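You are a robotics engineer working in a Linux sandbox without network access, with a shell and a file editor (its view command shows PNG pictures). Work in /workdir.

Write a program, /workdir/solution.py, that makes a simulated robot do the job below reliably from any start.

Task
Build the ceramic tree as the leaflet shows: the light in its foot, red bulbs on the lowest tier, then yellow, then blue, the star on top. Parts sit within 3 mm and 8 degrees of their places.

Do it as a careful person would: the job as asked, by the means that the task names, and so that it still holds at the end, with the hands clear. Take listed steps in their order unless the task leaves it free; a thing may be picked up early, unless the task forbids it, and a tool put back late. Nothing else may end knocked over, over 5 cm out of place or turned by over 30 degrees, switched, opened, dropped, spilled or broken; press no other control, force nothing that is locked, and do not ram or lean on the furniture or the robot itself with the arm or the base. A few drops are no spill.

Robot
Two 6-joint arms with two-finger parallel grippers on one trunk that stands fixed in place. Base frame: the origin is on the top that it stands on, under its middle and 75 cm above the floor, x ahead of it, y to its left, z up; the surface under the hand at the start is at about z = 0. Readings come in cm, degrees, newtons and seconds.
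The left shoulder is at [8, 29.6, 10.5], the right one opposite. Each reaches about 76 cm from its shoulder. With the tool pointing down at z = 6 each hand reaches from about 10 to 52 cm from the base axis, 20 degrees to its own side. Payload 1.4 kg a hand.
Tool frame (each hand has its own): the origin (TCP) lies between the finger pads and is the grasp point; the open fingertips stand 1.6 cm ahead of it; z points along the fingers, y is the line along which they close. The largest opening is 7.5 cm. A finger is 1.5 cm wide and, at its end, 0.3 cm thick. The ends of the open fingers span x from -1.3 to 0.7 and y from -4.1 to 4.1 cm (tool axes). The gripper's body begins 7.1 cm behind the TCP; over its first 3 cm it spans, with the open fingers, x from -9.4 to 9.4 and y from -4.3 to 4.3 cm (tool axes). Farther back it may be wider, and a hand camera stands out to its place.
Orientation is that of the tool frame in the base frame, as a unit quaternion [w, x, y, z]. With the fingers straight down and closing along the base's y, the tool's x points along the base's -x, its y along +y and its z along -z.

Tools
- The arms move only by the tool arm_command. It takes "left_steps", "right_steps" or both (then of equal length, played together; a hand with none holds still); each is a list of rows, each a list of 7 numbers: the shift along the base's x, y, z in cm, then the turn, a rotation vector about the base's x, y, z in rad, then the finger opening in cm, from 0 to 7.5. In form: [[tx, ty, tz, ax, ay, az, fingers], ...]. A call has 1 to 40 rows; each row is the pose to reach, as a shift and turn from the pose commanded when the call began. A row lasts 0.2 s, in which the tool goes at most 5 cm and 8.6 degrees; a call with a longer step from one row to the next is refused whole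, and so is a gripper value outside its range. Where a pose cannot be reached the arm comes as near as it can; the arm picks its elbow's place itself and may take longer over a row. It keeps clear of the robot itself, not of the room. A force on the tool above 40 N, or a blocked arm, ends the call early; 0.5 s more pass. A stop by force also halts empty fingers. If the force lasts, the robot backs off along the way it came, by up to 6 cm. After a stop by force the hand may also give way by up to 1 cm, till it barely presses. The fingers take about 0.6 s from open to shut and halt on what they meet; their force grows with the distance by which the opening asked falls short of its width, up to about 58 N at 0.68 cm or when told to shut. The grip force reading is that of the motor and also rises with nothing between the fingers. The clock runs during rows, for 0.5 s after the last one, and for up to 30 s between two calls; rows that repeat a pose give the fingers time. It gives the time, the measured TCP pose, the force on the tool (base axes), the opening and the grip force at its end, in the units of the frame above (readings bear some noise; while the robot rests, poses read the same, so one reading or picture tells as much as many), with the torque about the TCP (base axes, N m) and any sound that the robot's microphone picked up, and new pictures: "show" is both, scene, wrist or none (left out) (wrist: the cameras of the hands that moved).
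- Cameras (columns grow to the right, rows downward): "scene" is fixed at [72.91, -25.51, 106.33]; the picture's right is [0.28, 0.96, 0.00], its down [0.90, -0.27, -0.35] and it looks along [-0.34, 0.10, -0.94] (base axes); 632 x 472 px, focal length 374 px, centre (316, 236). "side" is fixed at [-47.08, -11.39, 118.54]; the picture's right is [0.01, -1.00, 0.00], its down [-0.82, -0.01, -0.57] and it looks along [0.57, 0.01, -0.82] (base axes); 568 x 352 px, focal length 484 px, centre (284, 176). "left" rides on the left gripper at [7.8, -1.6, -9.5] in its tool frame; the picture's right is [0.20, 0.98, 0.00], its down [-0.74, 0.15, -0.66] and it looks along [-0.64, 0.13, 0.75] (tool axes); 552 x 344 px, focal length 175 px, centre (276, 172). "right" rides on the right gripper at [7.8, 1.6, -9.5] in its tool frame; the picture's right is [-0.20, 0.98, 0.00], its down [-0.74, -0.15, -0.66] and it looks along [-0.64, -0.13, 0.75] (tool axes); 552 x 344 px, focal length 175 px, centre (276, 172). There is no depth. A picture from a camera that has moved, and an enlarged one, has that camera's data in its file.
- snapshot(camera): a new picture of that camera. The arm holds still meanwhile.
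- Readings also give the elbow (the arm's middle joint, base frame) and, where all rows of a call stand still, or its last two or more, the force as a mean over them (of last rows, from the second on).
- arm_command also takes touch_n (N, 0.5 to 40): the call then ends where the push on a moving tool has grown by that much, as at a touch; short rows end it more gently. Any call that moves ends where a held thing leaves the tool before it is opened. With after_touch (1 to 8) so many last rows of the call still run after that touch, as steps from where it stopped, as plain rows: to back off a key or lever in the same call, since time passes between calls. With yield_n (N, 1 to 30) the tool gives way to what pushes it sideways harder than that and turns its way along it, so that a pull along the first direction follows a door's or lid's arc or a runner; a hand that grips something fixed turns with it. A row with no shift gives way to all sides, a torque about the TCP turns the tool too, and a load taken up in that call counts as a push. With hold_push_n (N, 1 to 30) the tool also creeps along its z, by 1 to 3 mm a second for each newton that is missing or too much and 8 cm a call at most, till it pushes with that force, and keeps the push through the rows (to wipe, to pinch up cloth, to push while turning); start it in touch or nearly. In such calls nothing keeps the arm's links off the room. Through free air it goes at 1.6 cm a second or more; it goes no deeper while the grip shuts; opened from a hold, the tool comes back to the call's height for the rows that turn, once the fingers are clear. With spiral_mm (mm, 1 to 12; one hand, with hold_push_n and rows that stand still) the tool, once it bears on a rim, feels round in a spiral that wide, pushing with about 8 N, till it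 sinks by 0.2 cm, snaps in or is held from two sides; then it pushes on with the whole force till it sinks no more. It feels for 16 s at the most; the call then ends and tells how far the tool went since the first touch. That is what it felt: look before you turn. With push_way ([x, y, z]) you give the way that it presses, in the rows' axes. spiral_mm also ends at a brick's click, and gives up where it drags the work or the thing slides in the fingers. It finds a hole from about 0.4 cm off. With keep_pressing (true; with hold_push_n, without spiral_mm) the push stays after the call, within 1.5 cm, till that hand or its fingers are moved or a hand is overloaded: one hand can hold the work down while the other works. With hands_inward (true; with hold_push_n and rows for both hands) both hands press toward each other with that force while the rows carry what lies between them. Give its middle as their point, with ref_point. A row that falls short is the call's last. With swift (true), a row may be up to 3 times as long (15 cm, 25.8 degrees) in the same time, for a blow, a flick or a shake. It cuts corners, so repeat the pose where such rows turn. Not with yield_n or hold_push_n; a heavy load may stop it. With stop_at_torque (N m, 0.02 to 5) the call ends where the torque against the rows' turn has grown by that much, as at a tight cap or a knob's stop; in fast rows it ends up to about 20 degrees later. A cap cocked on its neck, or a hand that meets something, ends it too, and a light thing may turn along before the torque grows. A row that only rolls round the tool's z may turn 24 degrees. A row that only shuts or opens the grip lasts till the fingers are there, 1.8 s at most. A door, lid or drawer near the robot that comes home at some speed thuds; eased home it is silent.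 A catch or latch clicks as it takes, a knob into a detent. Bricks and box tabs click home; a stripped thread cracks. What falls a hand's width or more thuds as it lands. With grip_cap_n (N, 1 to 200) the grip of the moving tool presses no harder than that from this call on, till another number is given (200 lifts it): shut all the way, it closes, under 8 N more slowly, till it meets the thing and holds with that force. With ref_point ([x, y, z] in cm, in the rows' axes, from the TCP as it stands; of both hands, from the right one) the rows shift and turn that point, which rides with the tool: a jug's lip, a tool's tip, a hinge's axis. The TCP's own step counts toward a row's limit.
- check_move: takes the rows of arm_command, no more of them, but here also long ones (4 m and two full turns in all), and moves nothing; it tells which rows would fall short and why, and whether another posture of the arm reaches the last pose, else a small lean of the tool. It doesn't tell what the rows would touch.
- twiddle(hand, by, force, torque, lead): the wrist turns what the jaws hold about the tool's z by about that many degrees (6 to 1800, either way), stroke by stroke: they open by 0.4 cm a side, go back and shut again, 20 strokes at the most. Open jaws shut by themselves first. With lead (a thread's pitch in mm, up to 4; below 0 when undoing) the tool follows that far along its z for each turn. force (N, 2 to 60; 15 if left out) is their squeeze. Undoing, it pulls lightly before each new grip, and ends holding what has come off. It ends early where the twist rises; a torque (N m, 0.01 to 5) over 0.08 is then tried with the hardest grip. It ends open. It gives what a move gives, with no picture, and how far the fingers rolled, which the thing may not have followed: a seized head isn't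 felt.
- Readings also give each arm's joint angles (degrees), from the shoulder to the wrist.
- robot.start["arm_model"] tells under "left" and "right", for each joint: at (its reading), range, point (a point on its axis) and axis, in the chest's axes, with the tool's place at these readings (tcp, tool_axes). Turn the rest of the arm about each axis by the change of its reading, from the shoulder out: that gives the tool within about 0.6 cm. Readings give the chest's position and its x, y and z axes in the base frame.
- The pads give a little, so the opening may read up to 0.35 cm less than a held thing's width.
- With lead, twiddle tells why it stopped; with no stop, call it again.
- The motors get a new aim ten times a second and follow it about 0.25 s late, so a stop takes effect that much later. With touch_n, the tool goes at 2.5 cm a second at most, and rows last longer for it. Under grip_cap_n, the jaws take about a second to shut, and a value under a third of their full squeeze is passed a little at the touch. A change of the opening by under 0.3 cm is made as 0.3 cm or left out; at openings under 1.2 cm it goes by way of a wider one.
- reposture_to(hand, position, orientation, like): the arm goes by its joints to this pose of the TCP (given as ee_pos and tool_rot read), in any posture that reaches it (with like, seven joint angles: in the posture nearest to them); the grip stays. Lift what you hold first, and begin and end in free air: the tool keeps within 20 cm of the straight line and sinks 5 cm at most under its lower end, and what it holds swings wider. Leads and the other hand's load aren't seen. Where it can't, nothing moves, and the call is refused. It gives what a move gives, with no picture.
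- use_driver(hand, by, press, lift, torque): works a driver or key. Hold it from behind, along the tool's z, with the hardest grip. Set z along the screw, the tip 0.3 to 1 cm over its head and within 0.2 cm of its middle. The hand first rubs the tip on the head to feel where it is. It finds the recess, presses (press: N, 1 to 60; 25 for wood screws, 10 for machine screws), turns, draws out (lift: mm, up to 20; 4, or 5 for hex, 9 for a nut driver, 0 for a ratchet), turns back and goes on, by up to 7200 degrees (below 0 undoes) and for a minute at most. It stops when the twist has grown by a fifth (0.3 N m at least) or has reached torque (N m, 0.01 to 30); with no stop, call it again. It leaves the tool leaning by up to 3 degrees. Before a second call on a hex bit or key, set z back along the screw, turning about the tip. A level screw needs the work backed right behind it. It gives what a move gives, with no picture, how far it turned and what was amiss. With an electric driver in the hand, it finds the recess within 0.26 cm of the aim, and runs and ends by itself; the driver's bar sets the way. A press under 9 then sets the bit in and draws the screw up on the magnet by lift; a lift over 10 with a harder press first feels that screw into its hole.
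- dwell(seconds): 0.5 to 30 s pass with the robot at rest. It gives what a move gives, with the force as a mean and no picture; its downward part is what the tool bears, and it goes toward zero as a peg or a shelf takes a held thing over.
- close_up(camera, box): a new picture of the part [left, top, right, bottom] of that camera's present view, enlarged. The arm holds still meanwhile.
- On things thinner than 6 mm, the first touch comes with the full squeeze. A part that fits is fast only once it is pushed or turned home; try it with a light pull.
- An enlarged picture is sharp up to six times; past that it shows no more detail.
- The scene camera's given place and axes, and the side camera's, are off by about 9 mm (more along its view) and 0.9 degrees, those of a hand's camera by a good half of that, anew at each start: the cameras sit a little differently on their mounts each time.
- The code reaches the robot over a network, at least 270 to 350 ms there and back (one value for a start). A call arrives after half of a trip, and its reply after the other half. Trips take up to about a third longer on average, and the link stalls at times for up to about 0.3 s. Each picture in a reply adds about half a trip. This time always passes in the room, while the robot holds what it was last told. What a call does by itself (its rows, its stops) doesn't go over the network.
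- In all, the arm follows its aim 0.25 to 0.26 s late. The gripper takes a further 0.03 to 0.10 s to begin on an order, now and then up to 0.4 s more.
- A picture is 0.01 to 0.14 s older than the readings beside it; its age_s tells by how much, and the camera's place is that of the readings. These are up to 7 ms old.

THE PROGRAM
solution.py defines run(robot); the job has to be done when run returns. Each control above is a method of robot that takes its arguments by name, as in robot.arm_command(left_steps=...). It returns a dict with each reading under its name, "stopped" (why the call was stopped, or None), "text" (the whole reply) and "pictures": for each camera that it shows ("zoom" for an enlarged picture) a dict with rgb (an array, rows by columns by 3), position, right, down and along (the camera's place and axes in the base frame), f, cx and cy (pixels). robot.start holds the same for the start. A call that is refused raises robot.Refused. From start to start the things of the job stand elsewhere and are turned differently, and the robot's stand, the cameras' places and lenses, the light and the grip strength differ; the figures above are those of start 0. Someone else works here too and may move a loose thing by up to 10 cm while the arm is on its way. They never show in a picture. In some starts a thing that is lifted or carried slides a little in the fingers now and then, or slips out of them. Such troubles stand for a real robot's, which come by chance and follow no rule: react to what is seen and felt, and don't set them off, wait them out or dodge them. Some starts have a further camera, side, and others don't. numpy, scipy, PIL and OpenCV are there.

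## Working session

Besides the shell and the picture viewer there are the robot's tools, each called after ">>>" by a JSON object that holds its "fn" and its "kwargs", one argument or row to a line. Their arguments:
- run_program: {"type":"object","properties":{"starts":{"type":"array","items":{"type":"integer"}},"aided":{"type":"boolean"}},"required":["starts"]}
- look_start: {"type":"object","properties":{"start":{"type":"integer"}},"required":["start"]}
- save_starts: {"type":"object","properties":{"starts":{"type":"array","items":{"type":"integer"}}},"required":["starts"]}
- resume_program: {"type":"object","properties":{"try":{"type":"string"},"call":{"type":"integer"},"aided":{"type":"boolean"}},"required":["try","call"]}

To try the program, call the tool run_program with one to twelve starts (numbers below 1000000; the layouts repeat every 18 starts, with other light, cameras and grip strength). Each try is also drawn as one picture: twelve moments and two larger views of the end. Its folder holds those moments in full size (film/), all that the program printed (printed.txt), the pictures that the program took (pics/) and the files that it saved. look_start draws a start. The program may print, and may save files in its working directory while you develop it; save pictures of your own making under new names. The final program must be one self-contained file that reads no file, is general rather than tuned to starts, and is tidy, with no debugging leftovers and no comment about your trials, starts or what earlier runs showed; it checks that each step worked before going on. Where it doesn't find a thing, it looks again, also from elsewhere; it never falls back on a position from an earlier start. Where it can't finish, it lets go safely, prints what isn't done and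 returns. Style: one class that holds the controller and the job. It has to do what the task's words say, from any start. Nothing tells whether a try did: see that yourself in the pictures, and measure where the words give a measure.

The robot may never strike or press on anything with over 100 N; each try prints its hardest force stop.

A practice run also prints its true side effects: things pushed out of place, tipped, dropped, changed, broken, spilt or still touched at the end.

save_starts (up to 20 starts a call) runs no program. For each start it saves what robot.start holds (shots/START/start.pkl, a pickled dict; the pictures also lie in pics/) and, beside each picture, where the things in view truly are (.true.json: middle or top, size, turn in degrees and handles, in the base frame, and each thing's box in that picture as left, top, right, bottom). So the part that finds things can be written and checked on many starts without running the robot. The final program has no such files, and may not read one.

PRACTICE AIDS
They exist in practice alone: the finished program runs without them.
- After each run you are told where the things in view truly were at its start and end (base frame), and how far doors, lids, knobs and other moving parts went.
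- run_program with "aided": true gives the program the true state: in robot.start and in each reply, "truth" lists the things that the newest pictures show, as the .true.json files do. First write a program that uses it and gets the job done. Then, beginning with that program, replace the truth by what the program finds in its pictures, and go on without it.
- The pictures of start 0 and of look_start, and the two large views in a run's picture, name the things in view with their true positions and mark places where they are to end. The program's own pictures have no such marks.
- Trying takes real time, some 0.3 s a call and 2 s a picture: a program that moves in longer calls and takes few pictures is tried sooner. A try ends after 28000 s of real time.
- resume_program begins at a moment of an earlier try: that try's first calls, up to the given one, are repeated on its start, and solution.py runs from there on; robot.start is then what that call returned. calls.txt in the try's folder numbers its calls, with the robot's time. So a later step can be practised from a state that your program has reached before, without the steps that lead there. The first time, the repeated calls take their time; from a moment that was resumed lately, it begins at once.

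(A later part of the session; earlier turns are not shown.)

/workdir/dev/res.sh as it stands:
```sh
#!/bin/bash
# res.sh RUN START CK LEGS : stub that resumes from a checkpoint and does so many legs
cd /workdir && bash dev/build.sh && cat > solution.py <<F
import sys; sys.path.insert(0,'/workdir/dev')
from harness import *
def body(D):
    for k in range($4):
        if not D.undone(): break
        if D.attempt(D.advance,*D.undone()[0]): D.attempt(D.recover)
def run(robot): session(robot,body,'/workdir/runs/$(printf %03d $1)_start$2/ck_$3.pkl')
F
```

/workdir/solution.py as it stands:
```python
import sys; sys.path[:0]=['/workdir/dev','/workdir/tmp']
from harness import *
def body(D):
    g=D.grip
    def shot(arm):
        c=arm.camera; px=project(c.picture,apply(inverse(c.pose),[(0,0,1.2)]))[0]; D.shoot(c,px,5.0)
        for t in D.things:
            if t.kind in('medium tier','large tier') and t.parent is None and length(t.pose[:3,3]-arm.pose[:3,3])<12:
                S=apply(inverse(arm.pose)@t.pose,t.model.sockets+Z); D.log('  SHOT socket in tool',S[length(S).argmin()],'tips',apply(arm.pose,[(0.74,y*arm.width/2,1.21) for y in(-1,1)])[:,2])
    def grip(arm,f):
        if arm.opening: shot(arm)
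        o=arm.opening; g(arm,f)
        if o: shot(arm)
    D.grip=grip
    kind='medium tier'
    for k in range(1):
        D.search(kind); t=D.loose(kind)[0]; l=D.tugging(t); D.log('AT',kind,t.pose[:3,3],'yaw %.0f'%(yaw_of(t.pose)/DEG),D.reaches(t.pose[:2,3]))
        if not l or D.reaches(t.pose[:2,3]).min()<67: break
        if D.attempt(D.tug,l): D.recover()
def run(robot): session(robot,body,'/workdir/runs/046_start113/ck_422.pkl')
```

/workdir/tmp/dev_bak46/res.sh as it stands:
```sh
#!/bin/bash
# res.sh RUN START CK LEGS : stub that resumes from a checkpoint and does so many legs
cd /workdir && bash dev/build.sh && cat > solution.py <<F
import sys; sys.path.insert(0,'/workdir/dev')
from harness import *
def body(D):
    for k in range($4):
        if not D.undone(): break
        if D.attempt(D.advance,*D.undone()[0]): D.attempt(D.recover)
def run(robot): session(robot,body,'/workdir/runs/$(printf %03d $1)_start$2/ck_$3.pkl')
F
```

```bash
cd /workdir; bash dev/res.sh 46 128 433 8; cat solution.py; cat dev/p4_vision.py
```

```text
import sys; sys.path.insert(0,'/workdir/dev')
from harness import *
def body(D):
    for k in range(8):
        if not D.undone(): break
        if D.attempt(D.advance,*D.undone()[0]): D.attempt(D.recover)
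def run(robot): session(robot,body,'/workdir/runs/046_start128/ck_433.pkl')

    # ------------------------------------------------------------ seeing

    def scene(self, frame=None, without=()):
        """All that may hide something, as (pose, solids) in a body's frame."""
        back = inverse(self.world(frame))
        scene = [(self.world(body), body.solids) for body in self.things + self.arms if body not in without]
        scene += [pair for arm in self.arms for pair in zip(arm.frames, LIMBS)] + [(np.eye(4), STAND)]
        return [(back @ pose, solids) for pose, solids in scene]

    def snap(self, camera, centre, zoom):
        if zoom < 1.1:
            return self.robot.snapshot(camera=camera.name)['pictures'][camera.name]
        size = np.array(camera.picture['rgb'].shape[1::-1])
        half = size / zoom / 2
        centre = np.clip(centre, half, size - half)
        corners = [int(value) for value in np.r_[centre - half, centre + half].round()]
        return self.robot.close_up(camera=camera.name, box=corners)['pictures']['zoom']

    def shoot(self, camera, centre=None, zoom=1.0):
        """A new picture, enlarged about a pixel of the camera's whole view; a swaying arm is waited for."""
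        arm, picture = camera.parent, self.snap(camera, centre, zoom)
        if arm:
            for _ in range(3):
                sway = twist_of(inverse(shift(*arm.offset) @ arm.told @ camera.given) @ picture_pose(picture))
                if length(sway[:3]) < 0.35 * DEG and length(sway[3:]) < 0.25:
                    break
                self.read(arm, self.robot.dwell(seconds=0.6))
                picture = self.snap(camera, centre, zoom)
            self.read_picture(arm, picture)
        return SimpleNamespace(camera=camera, picture=picture, planes={})

    def in_sight(self, view, points, border=0.0, without=()):
        """Which points of the world show in a picture, at least border cm from its edge."""
        local = apply(inverse(self.world(view.camera)), points)
        room = border * view.picture['f'] / np.maximum(local[:, 2:], 1.0)
        free = cast(np.zeros(3), local, self.scene(view.camera, without))[0] > length(local)
        return free & (local[:, 2] > 1) & in_frame(view.picture, project(view.picture, local), room)

    def stray(self, view, thing):
        """How far a thing may lie to the side of the line of sight on which it is expected, in cm."""
        pose, _, spread = self.relation(view.camera, thing)
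        ray = pose[:3, 3] @ pose[:3, :3] / length(pose[:3, 3])
        return np.sqrt(max(np.trace(spread[3:, 3:]) - ray @ spread[3:, 3:] @ ray, 0))

    def sights(self, view, body):
        """What a fit of a body needs: its expected pose with rates and covariance, its solids and the scene."""
        expected, rates, spread = self.relation(view.camera, body)
        distance = length(expected[:3, 3])
        ray = expected[:3, 3] @ expected[:3, :3] / distance
        size = view.picture['f'] / distance * (3.0 if body in self.arms else max(body.model.radius, 2.0))
        warp, blur = (np.hypot(0.003, 0.5 / size), 0.012) if view.camera.parent else (0.05, 0.1)
        spread = spread + spread_of(1.5 * warp / DEG, 0.25, blur, blur)
        spread[3:, 3:] += (warp * distance) ** 2 * np.outer(ray, ray)
        sharp = view.picture['f'] / distance > 15
        solids = [piece for piece in body.solids if sharp or piece.paint != 'crease']
        return SimpleNamespace(expected=expected, rates=rates, spread=spread, solids=solids,
                               scene=self.scene(view.camera, [body]))

    def settle(self, view, body, sights, pose, enough=0.62):
        """Fits a body from a pose near the true one and lets the filter learn from it.

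        True where the picture bears it out, False where it speaks against it, None where it can't tell.
        """
        fit = fit_outline(view.picture, pose, sights.expected, sights.spread, sights.solids, sights.scene)
        if fit is None:
            return None
        change = twist_of(inverse(sights.expected) @ fit.pose)
        if fit.share < 0.3 or change @ np.linalg.solve(sights.spread, change) > 40:
            return False
        if fit.share < enough:
            return None
        self.absorb(sights.rates, sights.spread, change, fit.information)
        return True

    def locate(self, view, body, enough=0.62):
        """Looks for a known body within its uncertainty; the answer is that of settle."""
        sights, kind = self.sights(view, body), body.kind if body in self.things else 'hand'
        spread, turns = sights.spread, [0.0]
        if spread[2, 2] > (9 * DEG) ** 2 and kind not in ('foot', 'hand'):
            turns = np.arange(-45, 45, 11.25) * DEG
            turns = turns[(turns ** 2 < 7 * spread[2, 2]) & (abs(turns) <= body.model.period / 2 + DEG)]
            spread = spread - np.outer(spread[2], spread[2]) * (1 - (4 * DEG) ** 2 / spread[2, 2]) / spread[2, 2]
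        tries = [(*sweep_outline(view.picture, sights.expected @ turn(2, angle), spread, sights.solids,
                                 sights.scene, view.planes), angle) for angle in turns]
        pose, _, angle = max(tries, key=lambda found: found[1] - 0.01 * abs(found[2]))
        if angle:
            self.nudge(self.root(body), angle * np.eye(6)[2])
            sights = self.sights(view, body)
        found = self.settle(view, body, sights, pose, enough)
        if angle and not found:
            self.nudge(self.root(body), -angle * np.eye(6)[2])
        if found and kind == 'foot' and view.camera.parent:
            self.read_square(view, body, sights.scene)
        if found is not False and kind.endswith('bulb') and self.world(body)[2, 2] < 0.5:
            self.read_ends(view, body, pose, sights.scene)
        return found

    def read_ends(self, view, bulb, pose, scene):
        """Takes a lying bulb to point the other way where that fits better; from afar its ends look alike."""
        flip, spread, shares = shift(z=bulb.model.height) @ turn(0, np.pi), spread_of(2, 0.1, 0.1, 0.2), []
        for guess in (pose, pose @ flip):
            found, _ = sweep_outline(view.picture, guess, spread, bulb.solids, scene, view.planes)
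            fit = fit_outline(view.picture, found, guess, spread, bulb.solids, scene)
            shares.append(fit.share if fit else np.nan)
        if shares[1] > max(0.8, shares[0] + 0.12):
            self.nudge(bulb, twist_of(flip))
            self.loosen(bulb, self.resting_spread(bulb, 0.2, 3) if bulb.parent is None else spread)

    def read_square(self, view, foot, scene):
        """Learns how the foot is turned, which only its spigot shows."""
        angle = square_turn(view.picture, self.relation(view.camera, foot)[0], scene)
        if angle is not None:
            if abs(angle) > 5 * DEG:
                self.loosen(foot, spread_of(0, 30, 0, 0))
            self.measure(view.camera, foot, angle * np.eye(6)[2], spread_of(90, 1.3, ANYWHERE, ANYWHERE))

    def follow_up(self, view, thing):
        """Locates a thing that matters now, allowing that it may have been shifted or have slid.

        A tier's wavy outline meets fewer edges, and so does a part between the fingers; that is let pass
        where the thing is as expected.
        """
        root = self.root(thing)
        if root.parent:
            looser = [slack(root.model, 8 * size, 0.3 * size) for size in (1, 2.5)]
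        else:
            looser = [self.resting_spread(root, 0.6, 2 if self.guests(root) else 12)]
        lenient = [(0, 0.45)] if thing.model.colour == 'green' or thing.parent in self.arms else []
        for extra, enough in [(0, 0.62), *((extra, 0.62) for extra in looser), *lenient]:
            before = self.spread.copy()
            self.loosen(root, extra)
            if self.locate(view, thing, enough):
                return True
            self.spread = before
        return False

    def study(self, view, targets=()):
        """Updates all that a picture shows, big things first; tells whether the targets were found."""
        found, back = [], inverse(self.world(view.camera))
        for thing in sorted(self.things, key=lambda thing: (thing not in targets, -thing.model.bulk)):
            if thing in targets:
                found.append(self.follow_up(view, thing))
                thing.sightings += bool(found[-1])
            elif thing in self.things and thing.kind != 'leaflet':
                self.review(view, thing, apply(back @ self.world(thing), [Z * thing.model.height / 2])[0])
        self.discover(view)
        return all(found)

    def review(self, view, thing, middle):
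        """Updates a bystander, or drops it where it plainly isn't any more."""
        size = thing.model.radius * view.picture['f'] / max(middle[2], 1.0)
        if middle[2] < 3 or size < 4 or not in_frame(view.picture, project(view.picture, middle), -size):
            return
        doubt = self.stray(view, thing)
        if doubt > 0.5 + thing.model.bulk:
            return
        found = self.locate(view, thing)
        thing.sightings += bool(found)
        if found is False and thing.parent is None and not self.guests(thing):
            axis = apply(self.world(thing), np.outer((0.2, 0.6, 1.0), Z) * thing.model.height)
            if self.in_sight(view, axis, thing.model.radius + doubt, [thing]).all():
                self.forget(thing)

    @staticmethod
    def resting_spread(thing, across, yaw=12):
        """The doubt about a thing that rests somewhere, free to have moved across the table."""
        upright, leaning = thing.pose[2, 2] > 0.9, thing.pose[2, 3] > 0.3
        yaw = 0.1 if upright and not thing.model.period else yaw
        tilt = 5 if leaning else 0.15 if thing.model.radius > 1 else 1
        carry = adjoint(inverse(thing.pose) @ shift(*thing.pose[:3, 3]))
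        return carry @ spread_of(tilt, yaw, across, 0.12 if leaning else 0.02) @ carry.T

    def on_table(self, points, margin=0.0):
        """Which points lie before the wall and within an arm's length."""
        near = self.reaches(points[:, :2]).min(0) < 85
        sheet = self.one('leaflet')
        if sheet is None:
            return near
        depth = apply(inverse(sheet.pose), points)[:, 0]
        return near & (depth < WALL - margin) & (depth > WALL - TABLE_DEPTH + margin)

    def discover(self, view):
        """Takes the coloured patches that nothing known accounts for as new things."""
        for colour, mask in colour_masks(view.picture['rgb'] * view.camera.gains).items():
            hulls = [hull for hull in blobs(mask) if in_frame(view.picture, hull, 2).all()]
            for hull in hulls:
                eye = self.world(view.camera)
                pixels = (hull[::1 + len(hull) // 8] * 2 + middle_of(hull)) / 3
                rays = unproject(view.picture, pixels) @ eye[:3, :3].T
                if (rays[:, 2] > -0.15 * length(rays)).any():
                    continue
                ground = eye[:3, 3] - rays * eye[2, 3] / rays[:, 2:]
                if not self.on_table(ground).any():
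                    continue
                depth, paint = cast(eye[:3, 3], rays, self.scene(without=[self.one('board')]))
                if np.mean(depth < length(ground - eye[:3, 3])) < 0.3:
                    self.recognise(view, colour, hull)
        if self.one('board') is None and self.one('star'):
            self.find_board(view, self.one('star'))

    def guesses(self, view, colour, hull):
        """The kinds, models and poses whose outline is most like a patch.

        The coarser the picture, the more it counts that most parts stand; one that is missed may have fallen.
        """
        eye, board = self.world(view.camera), self.one('board')
        ray = eye[:3, :3] @ unproject(view.picture, middle_of(hull))
        scale, guesses = view.picture['f'] * -ray[2] / eye[2, 3], []
        for kind, part in [*MODELS.items(), *(pair for pair in FALLEN.items() if pair[0] == self.missed)]:
            for rest in part.rests if part.colour == colour else ():
                middle = apply(rest, part.tinted).mean(0)
                pose = shift(*(eye[:3, 3] + ray * (middle[2] - eye[2, 3]) / ray[2] - middle)) @ rest
                if board and part is not MODELS['star'] and self.covers(board, apply(pose, part.tinted).mean(0), 0):
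                    rise = BOARD_TOP - (PEG if part.pegged and rest[2, 2] > 0.9 else 0)
                    pose = shift(*(ray * rise / ray[2])) @ pose
                shadow = hull_of(project(view.picture, apply(inverse(eye) @ pose, part.tinted)))
                offset = unproject(view.picture, middle_of(shadow)) @ eye[:3, :3].T
                height = pose[2, 3] - rest[2, 3] + middle[2] - eye[2, 3]
                guesses.append(SimpleNamespace(kind=kind, model=part,
                                               pose=shift(*(ray / ray[2] - offset / offset[2]) * height) @ pose,
                                               score=likeness(hull, shadow) - 1.25 / scale * (rest[2, 2] < 0.5)))
        guesses.sort(key=lambda guess: -guess.score)
        return [guess for guess in guesses[:6] if guess.score > max(0.5, guesses[0].score - 0.15)]

    def recognise(self, view, colour, hull):
        """Takes a patch for the likeliest thing, if the fit bears that out and the thing isn't known yet."""
        back, scene = inverse(self.world(view.camera)), self.scene(view.camera)
        guesses = self.guesses(view, colour, hull)
        if not guesses or len(self.things) > SLOTS - 14:
            return
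        for guess in guesses:
            guess.solids = [piece for piece in guess.model.solids if piece.paint != 'crease']
            guess.found, score = sweep_outline(view.picture, back @ guess.pose, self.resting_spread(guess, 0.2),
                                               guess.solids, scene, view.planes)
            guess.score += score
        best = max(guesses, key=lambda guess: guess.score)
        for other in self.things:
            apart = length(self.world(other)[:3, 3] - best.pose[:3, 3])
            if other.kind == best.kind and apart < 1.0 + 3 * self.stray(view, other):
                return
        thing = self.add_thing(best.kind, best.model, best.pose, self.resting_spread(best, ANYWHERE))
        sights = self.sights(view, thing)
        sights.solids = best.solids
        if not self.settle(view, thing, sights, best.found):
            return self.forget(thing)
        self.places.append(thing.pose[:2, 3])
        if thing.kind == 'foot':
            self.loosen(thing, spread_of(0, 30, 0, 0))

    def find_leaflet(self, view):
        """Tries each green patch as each of the leaflet's drawings, with the sheet turned every way."""
        eye, sheet = self.world(view.camera), MODELS['leaflet']
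        masks = colour_masks(view.picture['rgb'] * view.camera.gains)
        rays = [eye[:3, :3] @ unproject(view.picture, middle_of(hull)) for hull in blobs(masks['green'])]
        poses = [shift(*(eye[:3, 3] + ray * (mark[2] - eye[2, 3]) / ray[2])) @ turn(2, np.arange(-120, 120, 3) * DEG)
                 @ shift(*-mark) for ray in rays if ray[2] < -0.1 for mark in sheet.green]
        poses = np.concatenate(poses + [shift(2 * TABLE_DEPTH)[None]])
        poses = poses[inverse(poses)[:, 0, 3] < -10]

        def share(mask, marks):
            pixels = project(view.picture, apply(inverse(eye) @ poses, marks))
            return (np.sqrt(sample(cv2.blur(np.float32(mask), (3, 3)), pixels)) * in_frame(view.picture, pixels)).mean(1)

        pale = cv2.erode(np.uint8(masks['white'] | masks['green']), np.ones((3, 3)))
        score = (share(masks['green'], sheet.green) * share(masks['white'], sheet.white)
                 * (1 - share(pale, sheet.neither)) ** 0.5)
        best = poses[score.argmax()]
        rivals = (length(poses[:, :3, 3] - best[:3, 3]) > 6) | (abs(wrap(yaw_of(poses) - yaw_of(best))) > 15 * DEG)
        if score.max() > max(0.33, 1.4 * score[rivals].max(initial=0)):
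            found, _ = sweep_outline(view.picture, inverse(eye) @ best, spread_of(1.5, 3, 1.5, 0.7), sheet.solids,
                                     self.scene(view.camera), view.planes)
            thing = self.add_thing('leaflet', sheet, best, spread_of(1.5, 12, ANYWHERE, 0.7))
            self.settle(view, thing, self.sights(view, thing), found)

    def find_board(self, view, star):
        """Seeks the pattern of holes that lies around the star."""
        board, best = MODELS['board'], (0.3, None)
        if star.parent or star.pose[2, 2] < 0.9:
            return
        back, scene = inverse(self.world(view.camera)), self.scene(view.camera)
        for angle in np.arange(-1, 2) * 10 * DEG:
            for side in (-QUARTER, QUARTER):
                pose = shift(*star.pose[:2, 3]) @ turn(2, yaw_of(star.pose) + side + angle)
                found, score = sweep_outline(view.picture, back @ pose, spread_of(0.1, 3, 0.2, 0.05), board.solids,
                                             scene, view.planes)
                if score > best[0]:
                    best = score, found, pose
        if best[1] is not None:
            thing = self.add_thing('board', board, best[2], spread_of(0.1, 12, ANYWHERE, 0.05))
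            if not self.settle(view, thing, self.sights(view, thing), best[1]):
                return self.forget(thing)
            for other in [other for other in self.things if other.kind.endswith('bulb') and other.parent is None]:
                if self.covers(thing, other.pose[:3, 3], 1):
                    self.forget(other)

    @staticmethod
    def covers(board, point, margin):
        """Whether a point lies over the board, or within a margin of it."""
        return gaps(np.array([[*point[:2], 1.0]]), np.zeros(1), board.pose, board.solids[:1], 2) <= margin

    def survey(self):
        """Pictures of the fixed cameras that cover the table, tile by tile."""
        for camera in [camera for camera in self.cameras if camera.parent is None]:
            local = apply(inverse(camera.pose), GROUND[self.on_table(GROUND)])
            pixels = project(camera.picture, local)
            left = in_frame(camera.picture, pixels, 2) & (local[:, 2] > 0)
            zoom = np.clip(9 * np.median(local[:, 2]) / camera.picture['f'], 1.2, 4)
            half = np.array(camera.picture['rgb'].shape[1::-1]) / zoom / 2
            covers = (abs(pixels[:, None] - pixels) < 0.8 * half).all(-1)
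            while left.sum() > 8:
                best = covers[:, left].sum(1).argmax()
                left &= ~covers[best]
                yield self.shoot(camera, pixels[best], zoom)

    def look(self, arm, targets, points=None, margin=1.0):
        """Studies a picture of the hand's camera, enlarged to hold some points (or the whole view)."""
        camera, centre, zoom = arm.camera, None, 1.0
        if points is not None:
            local = apply(inverse(self.world(camera)), points)
            pixels = project(camera.picture, local)
            room = margin * camera.picture['f'] / np.maximum(local[:, 2:], 3)
            low, high = (pixels - room).min(0), (pixels + room).max(0)
            centre, zoom = (low + high) / 2, min(4.0, *(camera.picture['rgb'].shape[1::-1] / (high - low)))
        return self.study(self.shoot(camera, centre, zoom), targets)
```

>>> {"fn": "resume_program", "kwargs": {
  "try": "046_start128",
  "call": 433
}}

```text
start 128: the program ran to its end; ended at 804 s after 44 calls; force stops 0; side effects: none; picture: runs/051_start128/film.png
truly, at the start (base frame, cm): tree foot middle [22.8, -31.1, 2.8], turned -127.0 degrees; battery light middle [51.7, -44.7, 1.3], turned -108.0 degrees; large tree tier middle [59.9, -53.8, 3.0], turned -54.0 degrees; red peg bulb middle [16.3, 6.4, 1.9], turned -1.0 degrees; red peg bulb middle [27.6, 7.6, 1.9], turned -168.0 degrees; red peg bulb middle [38.5, -4.2, 1.9], turned 136.0 degrees; red peg bulb middle [21.5, -17.2, 1.9], turned 178.0 degrees; medium tree tier middle [55.8, -28.8, 2.8], turned -16.0 degrees; yellow peg bulb middle [43.0, -19.6, 1.9], turned -111.0 degrees; yellow peg bulb middle [15.5, 12.5, 1.9], turned 64.0 degrees; yellow peg bulb middle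 [39.8, -22.3, 1.9], turned 45.0 degrees; yellow peg bulb middle [33.0, -21.9, 1.9], turned -1.0 degrees; small tree tier middle [5.8, 9.4, 2.6], turned 57.0 degrees; blue peg bulb middle [32.7, -27.5, 1.9], turned -135.0 degrees; blue peg bulb middle [13.5, -23.8, 1.9], turned -104.0 degrees; blue peg bulb middle [30.0, -20.0, 1.9], turned 164.0 degrees
truly, at the end (base frame, cm): tree foot middle [39.4, -39.6, 2.8], turned -89.0 degrees; large tree tier middle [39.3, -39.7, 7.0], turned 1.0 degrees; red peg bulb middle [34.4, -44.8, 6.6], turned 0.0 degrees; red peg bulb middle [44.3, -34.5, 6.6], turned -168.0 degrees; red peg bulb middle [34.2, -34.7, 6.6], turned 92.0 degrees; medium tree tier middle [39.3, -39.6, 11.2], turned 2.0 degrees; yellow peg bulb middle [39.2, -33.9, 11.0], turned -10.0 degrees; small tree tier middle [39.3, -39.6, 15.0], turned -88.0 degrees; blue peg bulb middle [36.1, -36.6, 15.0], turned -177.0 degrees; blue peg bulb middle [42.3, -36.3, 15.0], turned -52.0 degrees; tree tip middle [44.2, -21.4, 1.8], turned -21.0 degrees; gold star middle [18.1, -2.0, 3.3], turned 47.0 degrees; bulb holder middle [23.8, -7.3, 0.9], turned -43.0 degrees; ceramic tree leaflet middle [60.0, -0.8, 13.3], turned -45.0 degrees
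```

```bash
cd /workdir; cat runs/051_start128/printed.txt | head -20; bash dev/seg.sh 51 128 0 999 150 "PLAN|MISHAP|grip|new|forget|lose|Trouble" | head -50; cat dev/seg.sh; sed -n 1,200p dev/harness.py
```

```text
444 MISHAP advance LookupError no tip can be brought to its place
455 MISHAP advance LookupError no tip can be brought to its place
466 MISHAP advance LookupError no tip can be brought to its place
477 MISHAP advance LookupError no tip can be brought to its place
#!/bin/bash
# seg.sh RUN START from to [width] [filter]
awk -v a=$3 -v b=$4 '$1>=a && $1<=b' /workdir/runs/$(printf %03d $1)_start$2/dbg.txt | grep -E "${6:-.}" | sed -E 's/^ *([0-9]+) +[0-9]+ +/\1 /; s/ +/ /g; s/\[ /[/g; s/ \]/]/g; s/ [0-9.]+s$//' | cut -c1-${5:-150}
"""dev wrapper: logging, records of fits, checkpoints"""
import io,contextlib,sys,time,pickle,os,traceback,importlib.util
import numpy as np
np.set_printoptions(precision=2,suppress=True,linewidth=200)
import tree
from tree import *
class Proxy:
    def __init__(s,robot,log): s.robot=robot; s.start=robot.start; s.Refused=robot.Refused; s.n=0; s.npic=0; s.log=log; s.last=None; s.truth=None; s.t=0; s.clock=0; s.cap=1300; s.lastmove=None
    def __getattr__(s,name):
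        f=getattr(s.robot,name)
        def call(**k):
            if s.n>s.cap: raise SystemError('dev cap')
            t=time.time(); r=f(**k); s.t+=time.time()-t; s.n+=1; s.last=r
            if 'truth' in r: s.truth=r['truth']
            if 'clock' in r: s.clock=r['clock']
            if name=='arm_command':
                s.lastmove=r
                for l in r['text'].split('\n'):
                    if not l.startswith(('clock','stops so far','left_','right_','chest','left joints','right joints')) and l.strip(): s.log('   TEXT',l[:200])
            return r
        return call
class Dev(TreeBuilder):
    verbose=1
    def __init__(s,robot):
        s.f=open('dbg.txt','w',buffering=1); s.t0=time.time(); s.recs=[]; s.moves=[]; s.real=robot
        s.robot=Proxy(robot,s.log); super().__init__(s.robot)
    def log(s,*a): print('%4d %5.0f'%(s.robot.n,time.time()-s.t0),*a,file=s.f)
    def shoot(s,camera,*a,**k):
        v=super().shoot(camera,*a,**k); v.n=s.robot.n; v.fits=[]
        s.recs.append(dict(n=v.n,cam=camera.name,pic={k:v for k,v in v.picture.items() if k!='rgb'},fits=v.fits,eye=s.world(camera),
            state=[(t.kind,s.world(t)) for t in s.things],arms=[(a.reading.copy(),a.errors.copy(),a.width) for a in s.arms],truth=s.robot.last.get('truth')))
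        return v
    def snap(s,camera,*a):
        p=super().snap(camera,*a); arm=camera.parent
        if arm:
            sw=twist_of(inverse(shift(*arm.offset)@arm.told@camera.given)@picture_pose(p)); a,b=length(sw[:3])/DEG,length(sw[3:])
            if a>0.25 or b>0.15: s.log('  SWAY %.2f deg %.2f cm'%(a,b))
        return p
    def read_ends(s,view,b,*a):
        p=b.pose.copy(); super().read_ends(view,b,*a)
        if p[:3,2]@b.pose[:3,2]<0: s.log('  FLIP',b.kind)
    def read_square(s,view,foot,scene):
        b=yaw_of(s.world(foot)); sd=np.sqrt(s.relation(None,foot)[2][2,2]); super().read_square(view,foot,scene); d=yaw_of(s.world(foot))-b
        if abs(d)>2*DEG or sd>4*DEG: s.log('  square %.1f -> %.1f sd %.1f'%(b/DEG,(b+d)/DEG,np.sqrt(s.relation(None,foot)[2][2,2])/DEG))
    def settle(s,view,body,sights,pose,*a):
        keep={}; fo=tree.fit_outline
        def spy(*a): keep['fit']=fo(*a); return keep['fit']
        tree.fit_outline=spy
        try: r=super().settle(view,body,sights,pose,*a)
        finally: tree.fit_outline=fo
        fit=keep['fit']; kind=getattr(body,'kind','hand')
        if fit is not None and hasattr(view,'fits'):
            ch=twist_of(inverse(sights.expected)@fit.pose); chi=ch@np.linalg.solve(sights.spread,ch)
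            view.fits.append((kind,body.slot,fit.pose,r,fit.share,chi,fit.count,fit.information,sights.expected,getattr(body.parent,'name',getattr(body.parent,'kind',None))))
        return r
    def study(s,view,targets=()):
        before=list(s.things); t=time.time(); r=super().study(view,targets)
        short=lambda k:k.replace(' bulb','').replace(' tier','')
        s.log('  pic',view.camera.name,'f%d'%view.picture['f'],' '.join('%s%s:%.2f/%.0f'%('' if f[3] else '!',short(f[0]),f[4],f[5]) for f in view.fits),'%.1fs'%(time.time()-t),
              *['+%s%s'%(short(x.kind),x.pose[:3,3].round(1)) for x in s.things if not any(x is y for y in before)],*['-%s%s'%(short(x.kind),x.pose[:3,3].round(1)) for x in before if not any(x is y for y in s.things)])
        return r
    def follow(s,arm,path,free=True,**k):
        goal=tool_pose(arm.base,path[-1]); d=goal[:3,3]-arm.pose[:3,3]; caller=sys._getframe(1).f_code.co_name
        super().follow(arm,path,free,**k)
        if caller!='route': s.log('  '+caller,d,'miss',arm.pose[:3,3]-goal[:3,3],'F',np.array(s.robot.lastmove[arm.name+'_contact_force']).round(0),'w',arm.width)
    def route(s,arm,goal,opening=None):
        t=time.time(); super().route(arm,goal,opening); s.log('  route',arm.name,arm.pose[:3,3].round(1),(arm.joints/DEG).round(0),'miss',arm.pose[:3,3]-tool_pose(arm.base,goal)[:3,3])
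    def grip(s,arm,force):
        super().grip(arm,force); s.log('  grip ->',arm.width,s.robot.lastmove[arm.name+'_grip_force'])
    def release(s,arm,opening):
        p=arm.pose[:3,3].copy(); super().release(arm,opening); s.log('  release ->',arm.width,arm.pose[:3,3]-p)
    def advance(s,*a):
        s.checkpoint()
        try: super().advance(*a)
        finally: s.close(False)
    def attempt(s,step,*a):
        with contextlib.redirect_stdout(io.StringIO()): t=super().attempt(step,*a)
        if t: s.log('MISHAP',step.__name__,type(t).__name__,t,*(traceback.format_exception(t)[-3:] if isinstance(t,(IndexError,KeyError,ValueError)) else ()))
        return t
    def plan(s,things,goals):
        t=time.time(); p=super().plan(things,goals)
        if p is None: return None
        st=p.station
        s.log('PLAN',p.thing.kind,s.world(p.thing)[:3,3].round(1),p.arm.name,'tilt %.0f cost %.1f'%(99 if p.tilt is None else p.tilt/DEG,p.cost),'->',getattr(st.host,'kind','table'),st.seat,(s.world(st.host)@st.seats[0])[:3,3].round(1),'%.1fs'%(time.time()-t))
        return p
    def resiting(s,foot):
        p=super().resiting(foot)
        if p: s.log('PLAN foot',foot.pose[:3,3].round(1),p.arm.name,'tilt %.0f cost %.1f'%(p.tilt/DEG,p.cost),'-> table',p.station.seats[0,:3,3])
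        return p
    def making_way(s,*a):
        s.log('MAKEWAY?'); p=super().making_way(*a)
        if p: s.log('PLAN makeway',p.thing.kind,p.arm.name,p.tilt/DEG,p.cost,p.station.seats[0,:3,3])
        return p
    def tug(s,l): s.log('PLAN tug',l.thing.kind,l.thing.pose[:3,3],l.opening,l.stroke,'cost %.1f'%l.cost); super().tug(l)
    def clearing(s,*a):
        p=super().clearing(*a)
        if p: s.log('PLAN clearing',p.thing.kind,s.world(p.thing)[:3,3],p.arm.name,p.tilt/DEG,p.cost,(s.world(p.station.host)@p.station.seats[0])[:3,3])
        return p
    def probe(s,thing,host,seat,tag):
        rel,_,S=s.relation(host,thing); off=s.world(thing)[:3,3]-(s.world(host)@seat)[:3,3]; rel=inverse(seat)@rel
        s.log('  REL',tag,off,'tilt',rel[:2,2]/DEG,'yaw %.1f'%(yaw_of(rel)/DEG),'sd',np.sqrt(np.diag(S))[3:],'host',s.world(host)[:3,3],'ht %.1f'%(np.arccos(min(1,s.world(host)[2,2]))/DEG))
    def search(s,*k): s.log('SEARCH',k[0] if len(k)==1 else [x for x in set(k) if len(s.loose(x))!=k.count(x)]); super().search(*k)
    def audit(s): s.checkpoint(); s.log('AUDIT'); super().audit()
    def dump(s):
        for t in [t for t in s.things if t.seat is None]:
            W=s.world(t); s.log('   ',t.kind,W[:3,3],'yaw %.0f tilt %.1f'%(yaw_of(W)/DEG,np.arccos(min(1,W[2,2]))/DEG),'seen',t.sightings,'sd',np.sqrt(np.diag(s.relation(None,t)[2]))[2:5]*(57,1,1))
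        for a in [a for a in s.arms if hasattr(a,'camera')]: s.log('   ',a.name,a.errors[:6]/DEG,'sd',np.sqrt(np.diag(s.spread))[a.slot:a.slot+6]/DEG,'base',a.errors[12:]*(57,57,57,1,1,1),'cam',twist_of(inverse(a.camera.given)@a.camera.pose)*(57,57,57,1,1,1))
    def checkpoint(s):
        pickle.dump({k:getattr(s,k) for k in s.__dict__ if k not in('f','t0','recs','moves','real','robot')},open('ck_%d.pkl'%s.robot.n,'wb'))
    def restore(s,path):
        s.__dict__.update(pickle.load(open(path,'rb'))); s.robot.n=int(path.split('_')[-1][:-4])
        for t in s.things: t.model=(FALLEN if t.kind in FALLEN and len(t.model.rests)==24 else MODELS)[t.kind]; t.solids=t.model.solids
        s.__dict__.setdefault('missed',None)
        for a in s.arms: a.__dict__.setdefault("lead",0.0); a.offset=np.linalg.solve(a.sums[:,:6],a.sums[:,6])[3:]
    def close(s,end=True):
        if end: s.dump(); s.log('END robot time %.0f clock %.0f'%(s.robot.t,s.robot.clock))
        pickle.dump(s.recs,open('recs.pkl','wb'))
def session(robot,body,ck=None):
    D=Dev(robot)
    try:
        if ck: D.restore(ck)
        body(D)
    except Exception: D.log(traceback.format_exc()); print('EXC',traceback.format_exc().split('\n')[-2])
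    finally: D.close()
```

View /workdir/runs/051_start128/film.png

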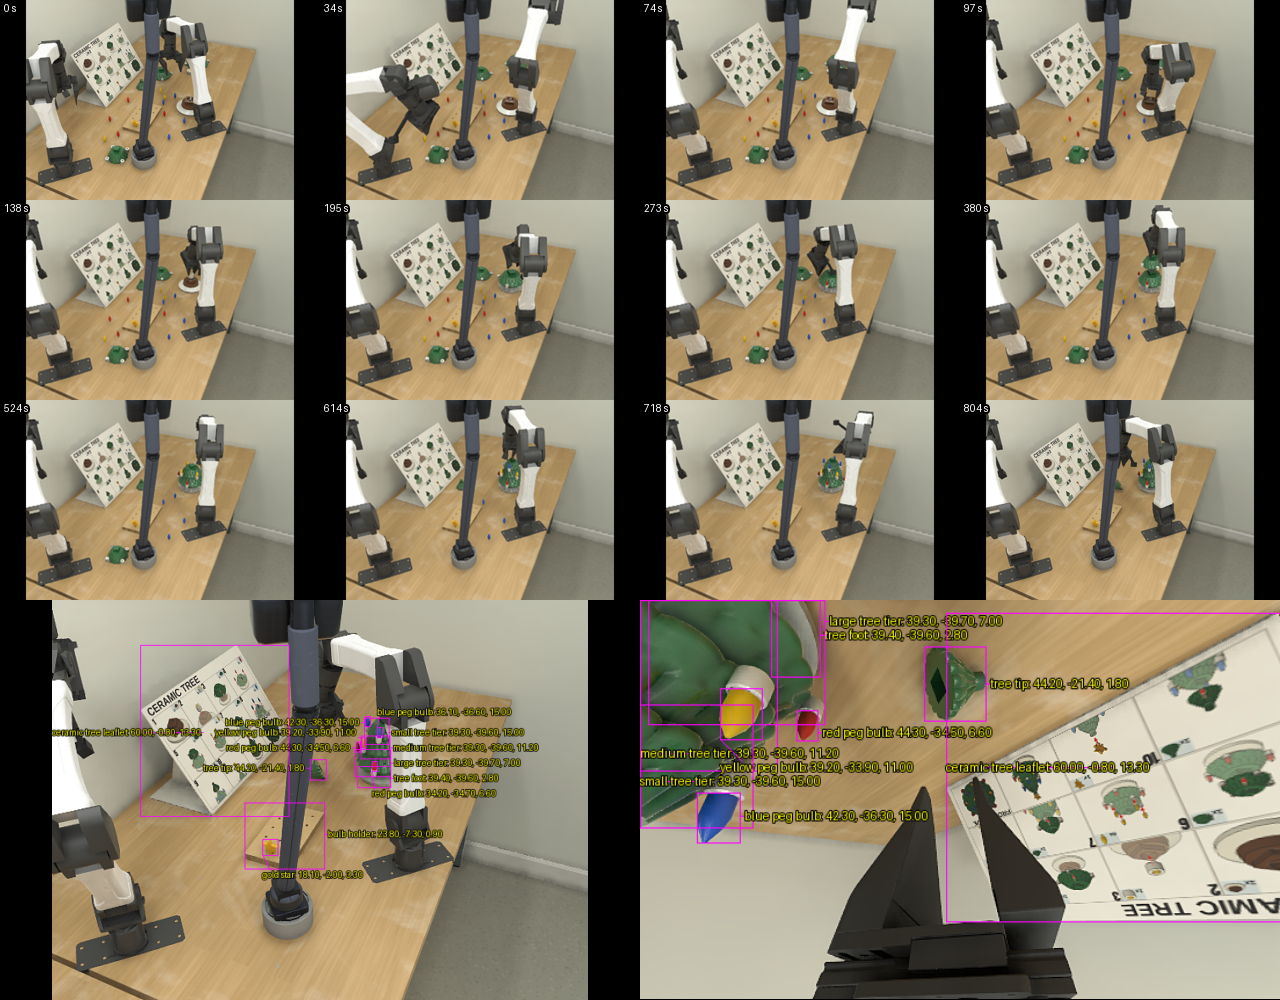

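```bash
cd /workdir; bash dev/seg.sh 51 128 0 460 170 | head -40; ls runs/051_start128; cat dev/ck.py
```

```text
433 SEARCH tip
434 pic right f174 medium:0.88/0 small:0.84/1 yellow:1.00/0 blue:1.00/0 blue:1.00/1
435 route right [25. -47. 41.5] [-40. -25. 74. 65. 0. 0.] miss [-0.2 -0.06 0.43]
436 pic scene f1244 large:0.79/0 foot:0.63/0 !medium:0.57/0 !small:0.37/0 star:0.83/0 red:0.64/0 red:0.69/0 !blue:0.00/0 board:1.00/0
437 pic scene f1245 star:0.83/0 board:1.00/0
438 pic scene f1244 large:0.83/0 foot:0.68/0 !medium:0.50/0 star:0.81/0 yellow:0.67/0 red:0.64/0 red:0.69/0 board:1.00/0
439 pic scene f1245 star:0.83/0 board:1.00/0
440 pic scene f1245 large:0.79/0 foot:0.68/0 !medium:0.52/0 !small:0.39/0 star:0.83/0 red:0.64/0 red:0.69/0 !blue:0.00/0 board:1.00/0
441 pic scene f1245 large:0.74/0 foot:0.68/0 !medium:0.55/0 !small:0.27/0 red:0.64/0 red:0.69/0 !blue:0.00/0
442 pic side f925 large:0.87/0 foot:0.93/0 medium:0.70/0 small:0.86/1 blue:0.69/0 !blue:0.62/0 tip:0.82/0 0.7s +tip[44.3 -23.9 2.9]
442 MAKEWAY?
443 route right [42.3 -23.7 15.4] [10. 10. 90. 58. -3. -5.] miss [0.11 0.16 -0.52]
444 pic right f342 large:0.70/0 red:1.00/0 !tip:0.54/4
444 MISHAP advance LookupError no tip can be brought to its place
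444 SEARCH tip
445 pic right f174 large:0.81/0 medium:0.68/0 small:0.67/2 yellow:1.00/0 red:1.00/0 blue:1.00/0 !tip:0.57/2
446 route right [24.9 -47.1 41.] [-40. -25. 75. 65. 0. 0.] miss [-0.21 -0.19 0.01]
447 pic scene f1244 large:0.73/0 !foot:0.57/0 medium:0.70/0 !small:0.31/0 star:0.83/0 yellow:0.62/0 red:0.64/0 red:0.69/0 blue:1.00/0 !blue:0.00/0 board:1.00/0
448 pic scene f1244 star:0.83/0 board:1.00/0
449 pic scene f1244 large:0.79/0 foot:0.68/0 star:0.80/0 yellow:0.67/0 red:0.64/0 red:0.69/0 board:1.00/0
450 pic scene f1245 star:0.83/0 board:1.00/0
451 pic scene f1245 large:0.75/0 foot:0.68/0 medium:0.70/0 !small:0.40/0 red:0.64/0 red:0.69/0 !blue:0.00/0
452 pic scene f1245 large:0.75/0 !foot:0.55/0 !small:0.37/0 star:0.83/0 yellow:0.79/0 red:0.64/0 red:0.69/0 blue:0.69/0 !blue:0.00/0 board:1.00/0
453 pic side f925 large:0.89/0 foot:0.93/0 medium:0.65/0 small:0.85/0 blue:0.69/0 !blue:0.62/0 tip:0.84/0 0.4s +tip[44.3 -23.9 2.9]
453 MAKEWAY?
454 route right [42.5 -23.8 15.9] [10. 9. 89. 58. -3. -5.] miss [0.24 0.06 -0.]
455 pic right f343 red:1.00/0 !tip:0.55/4
455 MISHAP advance LookupError no tip can be brought to its place
455 SEARCH tip
456 SWAY 0.25 deg 0.02 cm
456 pic right f174 large:0.88/0 medium:0.70/0 small:0.76/2 yellow:1.00/0 red:1.00/0 blue:1.00/0 !tip:0.53/1
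457 route right [25. -46.8 41.2] [-39. -25. 75. 65. 1. 0.] miss [-0.16 0.11 0.14]
458 pic scene f1244 large:0.77/0 !foot:0.57/0 !medium:0.59/0 !small:0.38/0 star:0.83/0 yellow:0.62/0 red:0.64/0 red:0.69/0 blue:1.00/0 !blue:0.19/0 board:1.00/0
459 pic scene f1244 star:0.83/0 board:1.00/0
460 pic scene f1244 large:0.79/0 foot:0.68/0 !medium:0.56/0 star:0.80/0 yellow:0.67/0 red:0.64/0 red:0.69/0 board:1.00/0
calls.txt
ck_433.pkl
ck_442.pkl
ck_444.pkl
ck_453.pkl
ck_455.pkl
ck_464.pkl
ck_466.pkl
ck_475.pkl
dbg.txt
film
film.png
pics
printed.txt
recs.pkl
solution.py
import sys; sys.path[:0]=['/workdir/dev','/workdir']
from harness import *
import ov,glob
def ck(run,n=None):
    d=ov.rundir(run); cks=sorted(int(f.split('_')[-1][:-4]) for f in glob.glob(d+'/ck_*.pkl')); n=max(c for c in cks if n is None or c<=n)
    D=Dev.__new__(Dev); D.f=open(os.devnull,'w'); D.t0=time.time(); D.recs=[]; D.robot=SimpleNamespace(n=n,Refused=Exception); D.restore(d+'/ck_%d.pkl'%n); os.chdir('/workdir/tmp'); return D
def names(D,arm): return ['table','own0','own1']+[t.kind for t in D.things if t is not arm.held]+['keepout','plinth','o0','o1','o2','o3','ohand']
```

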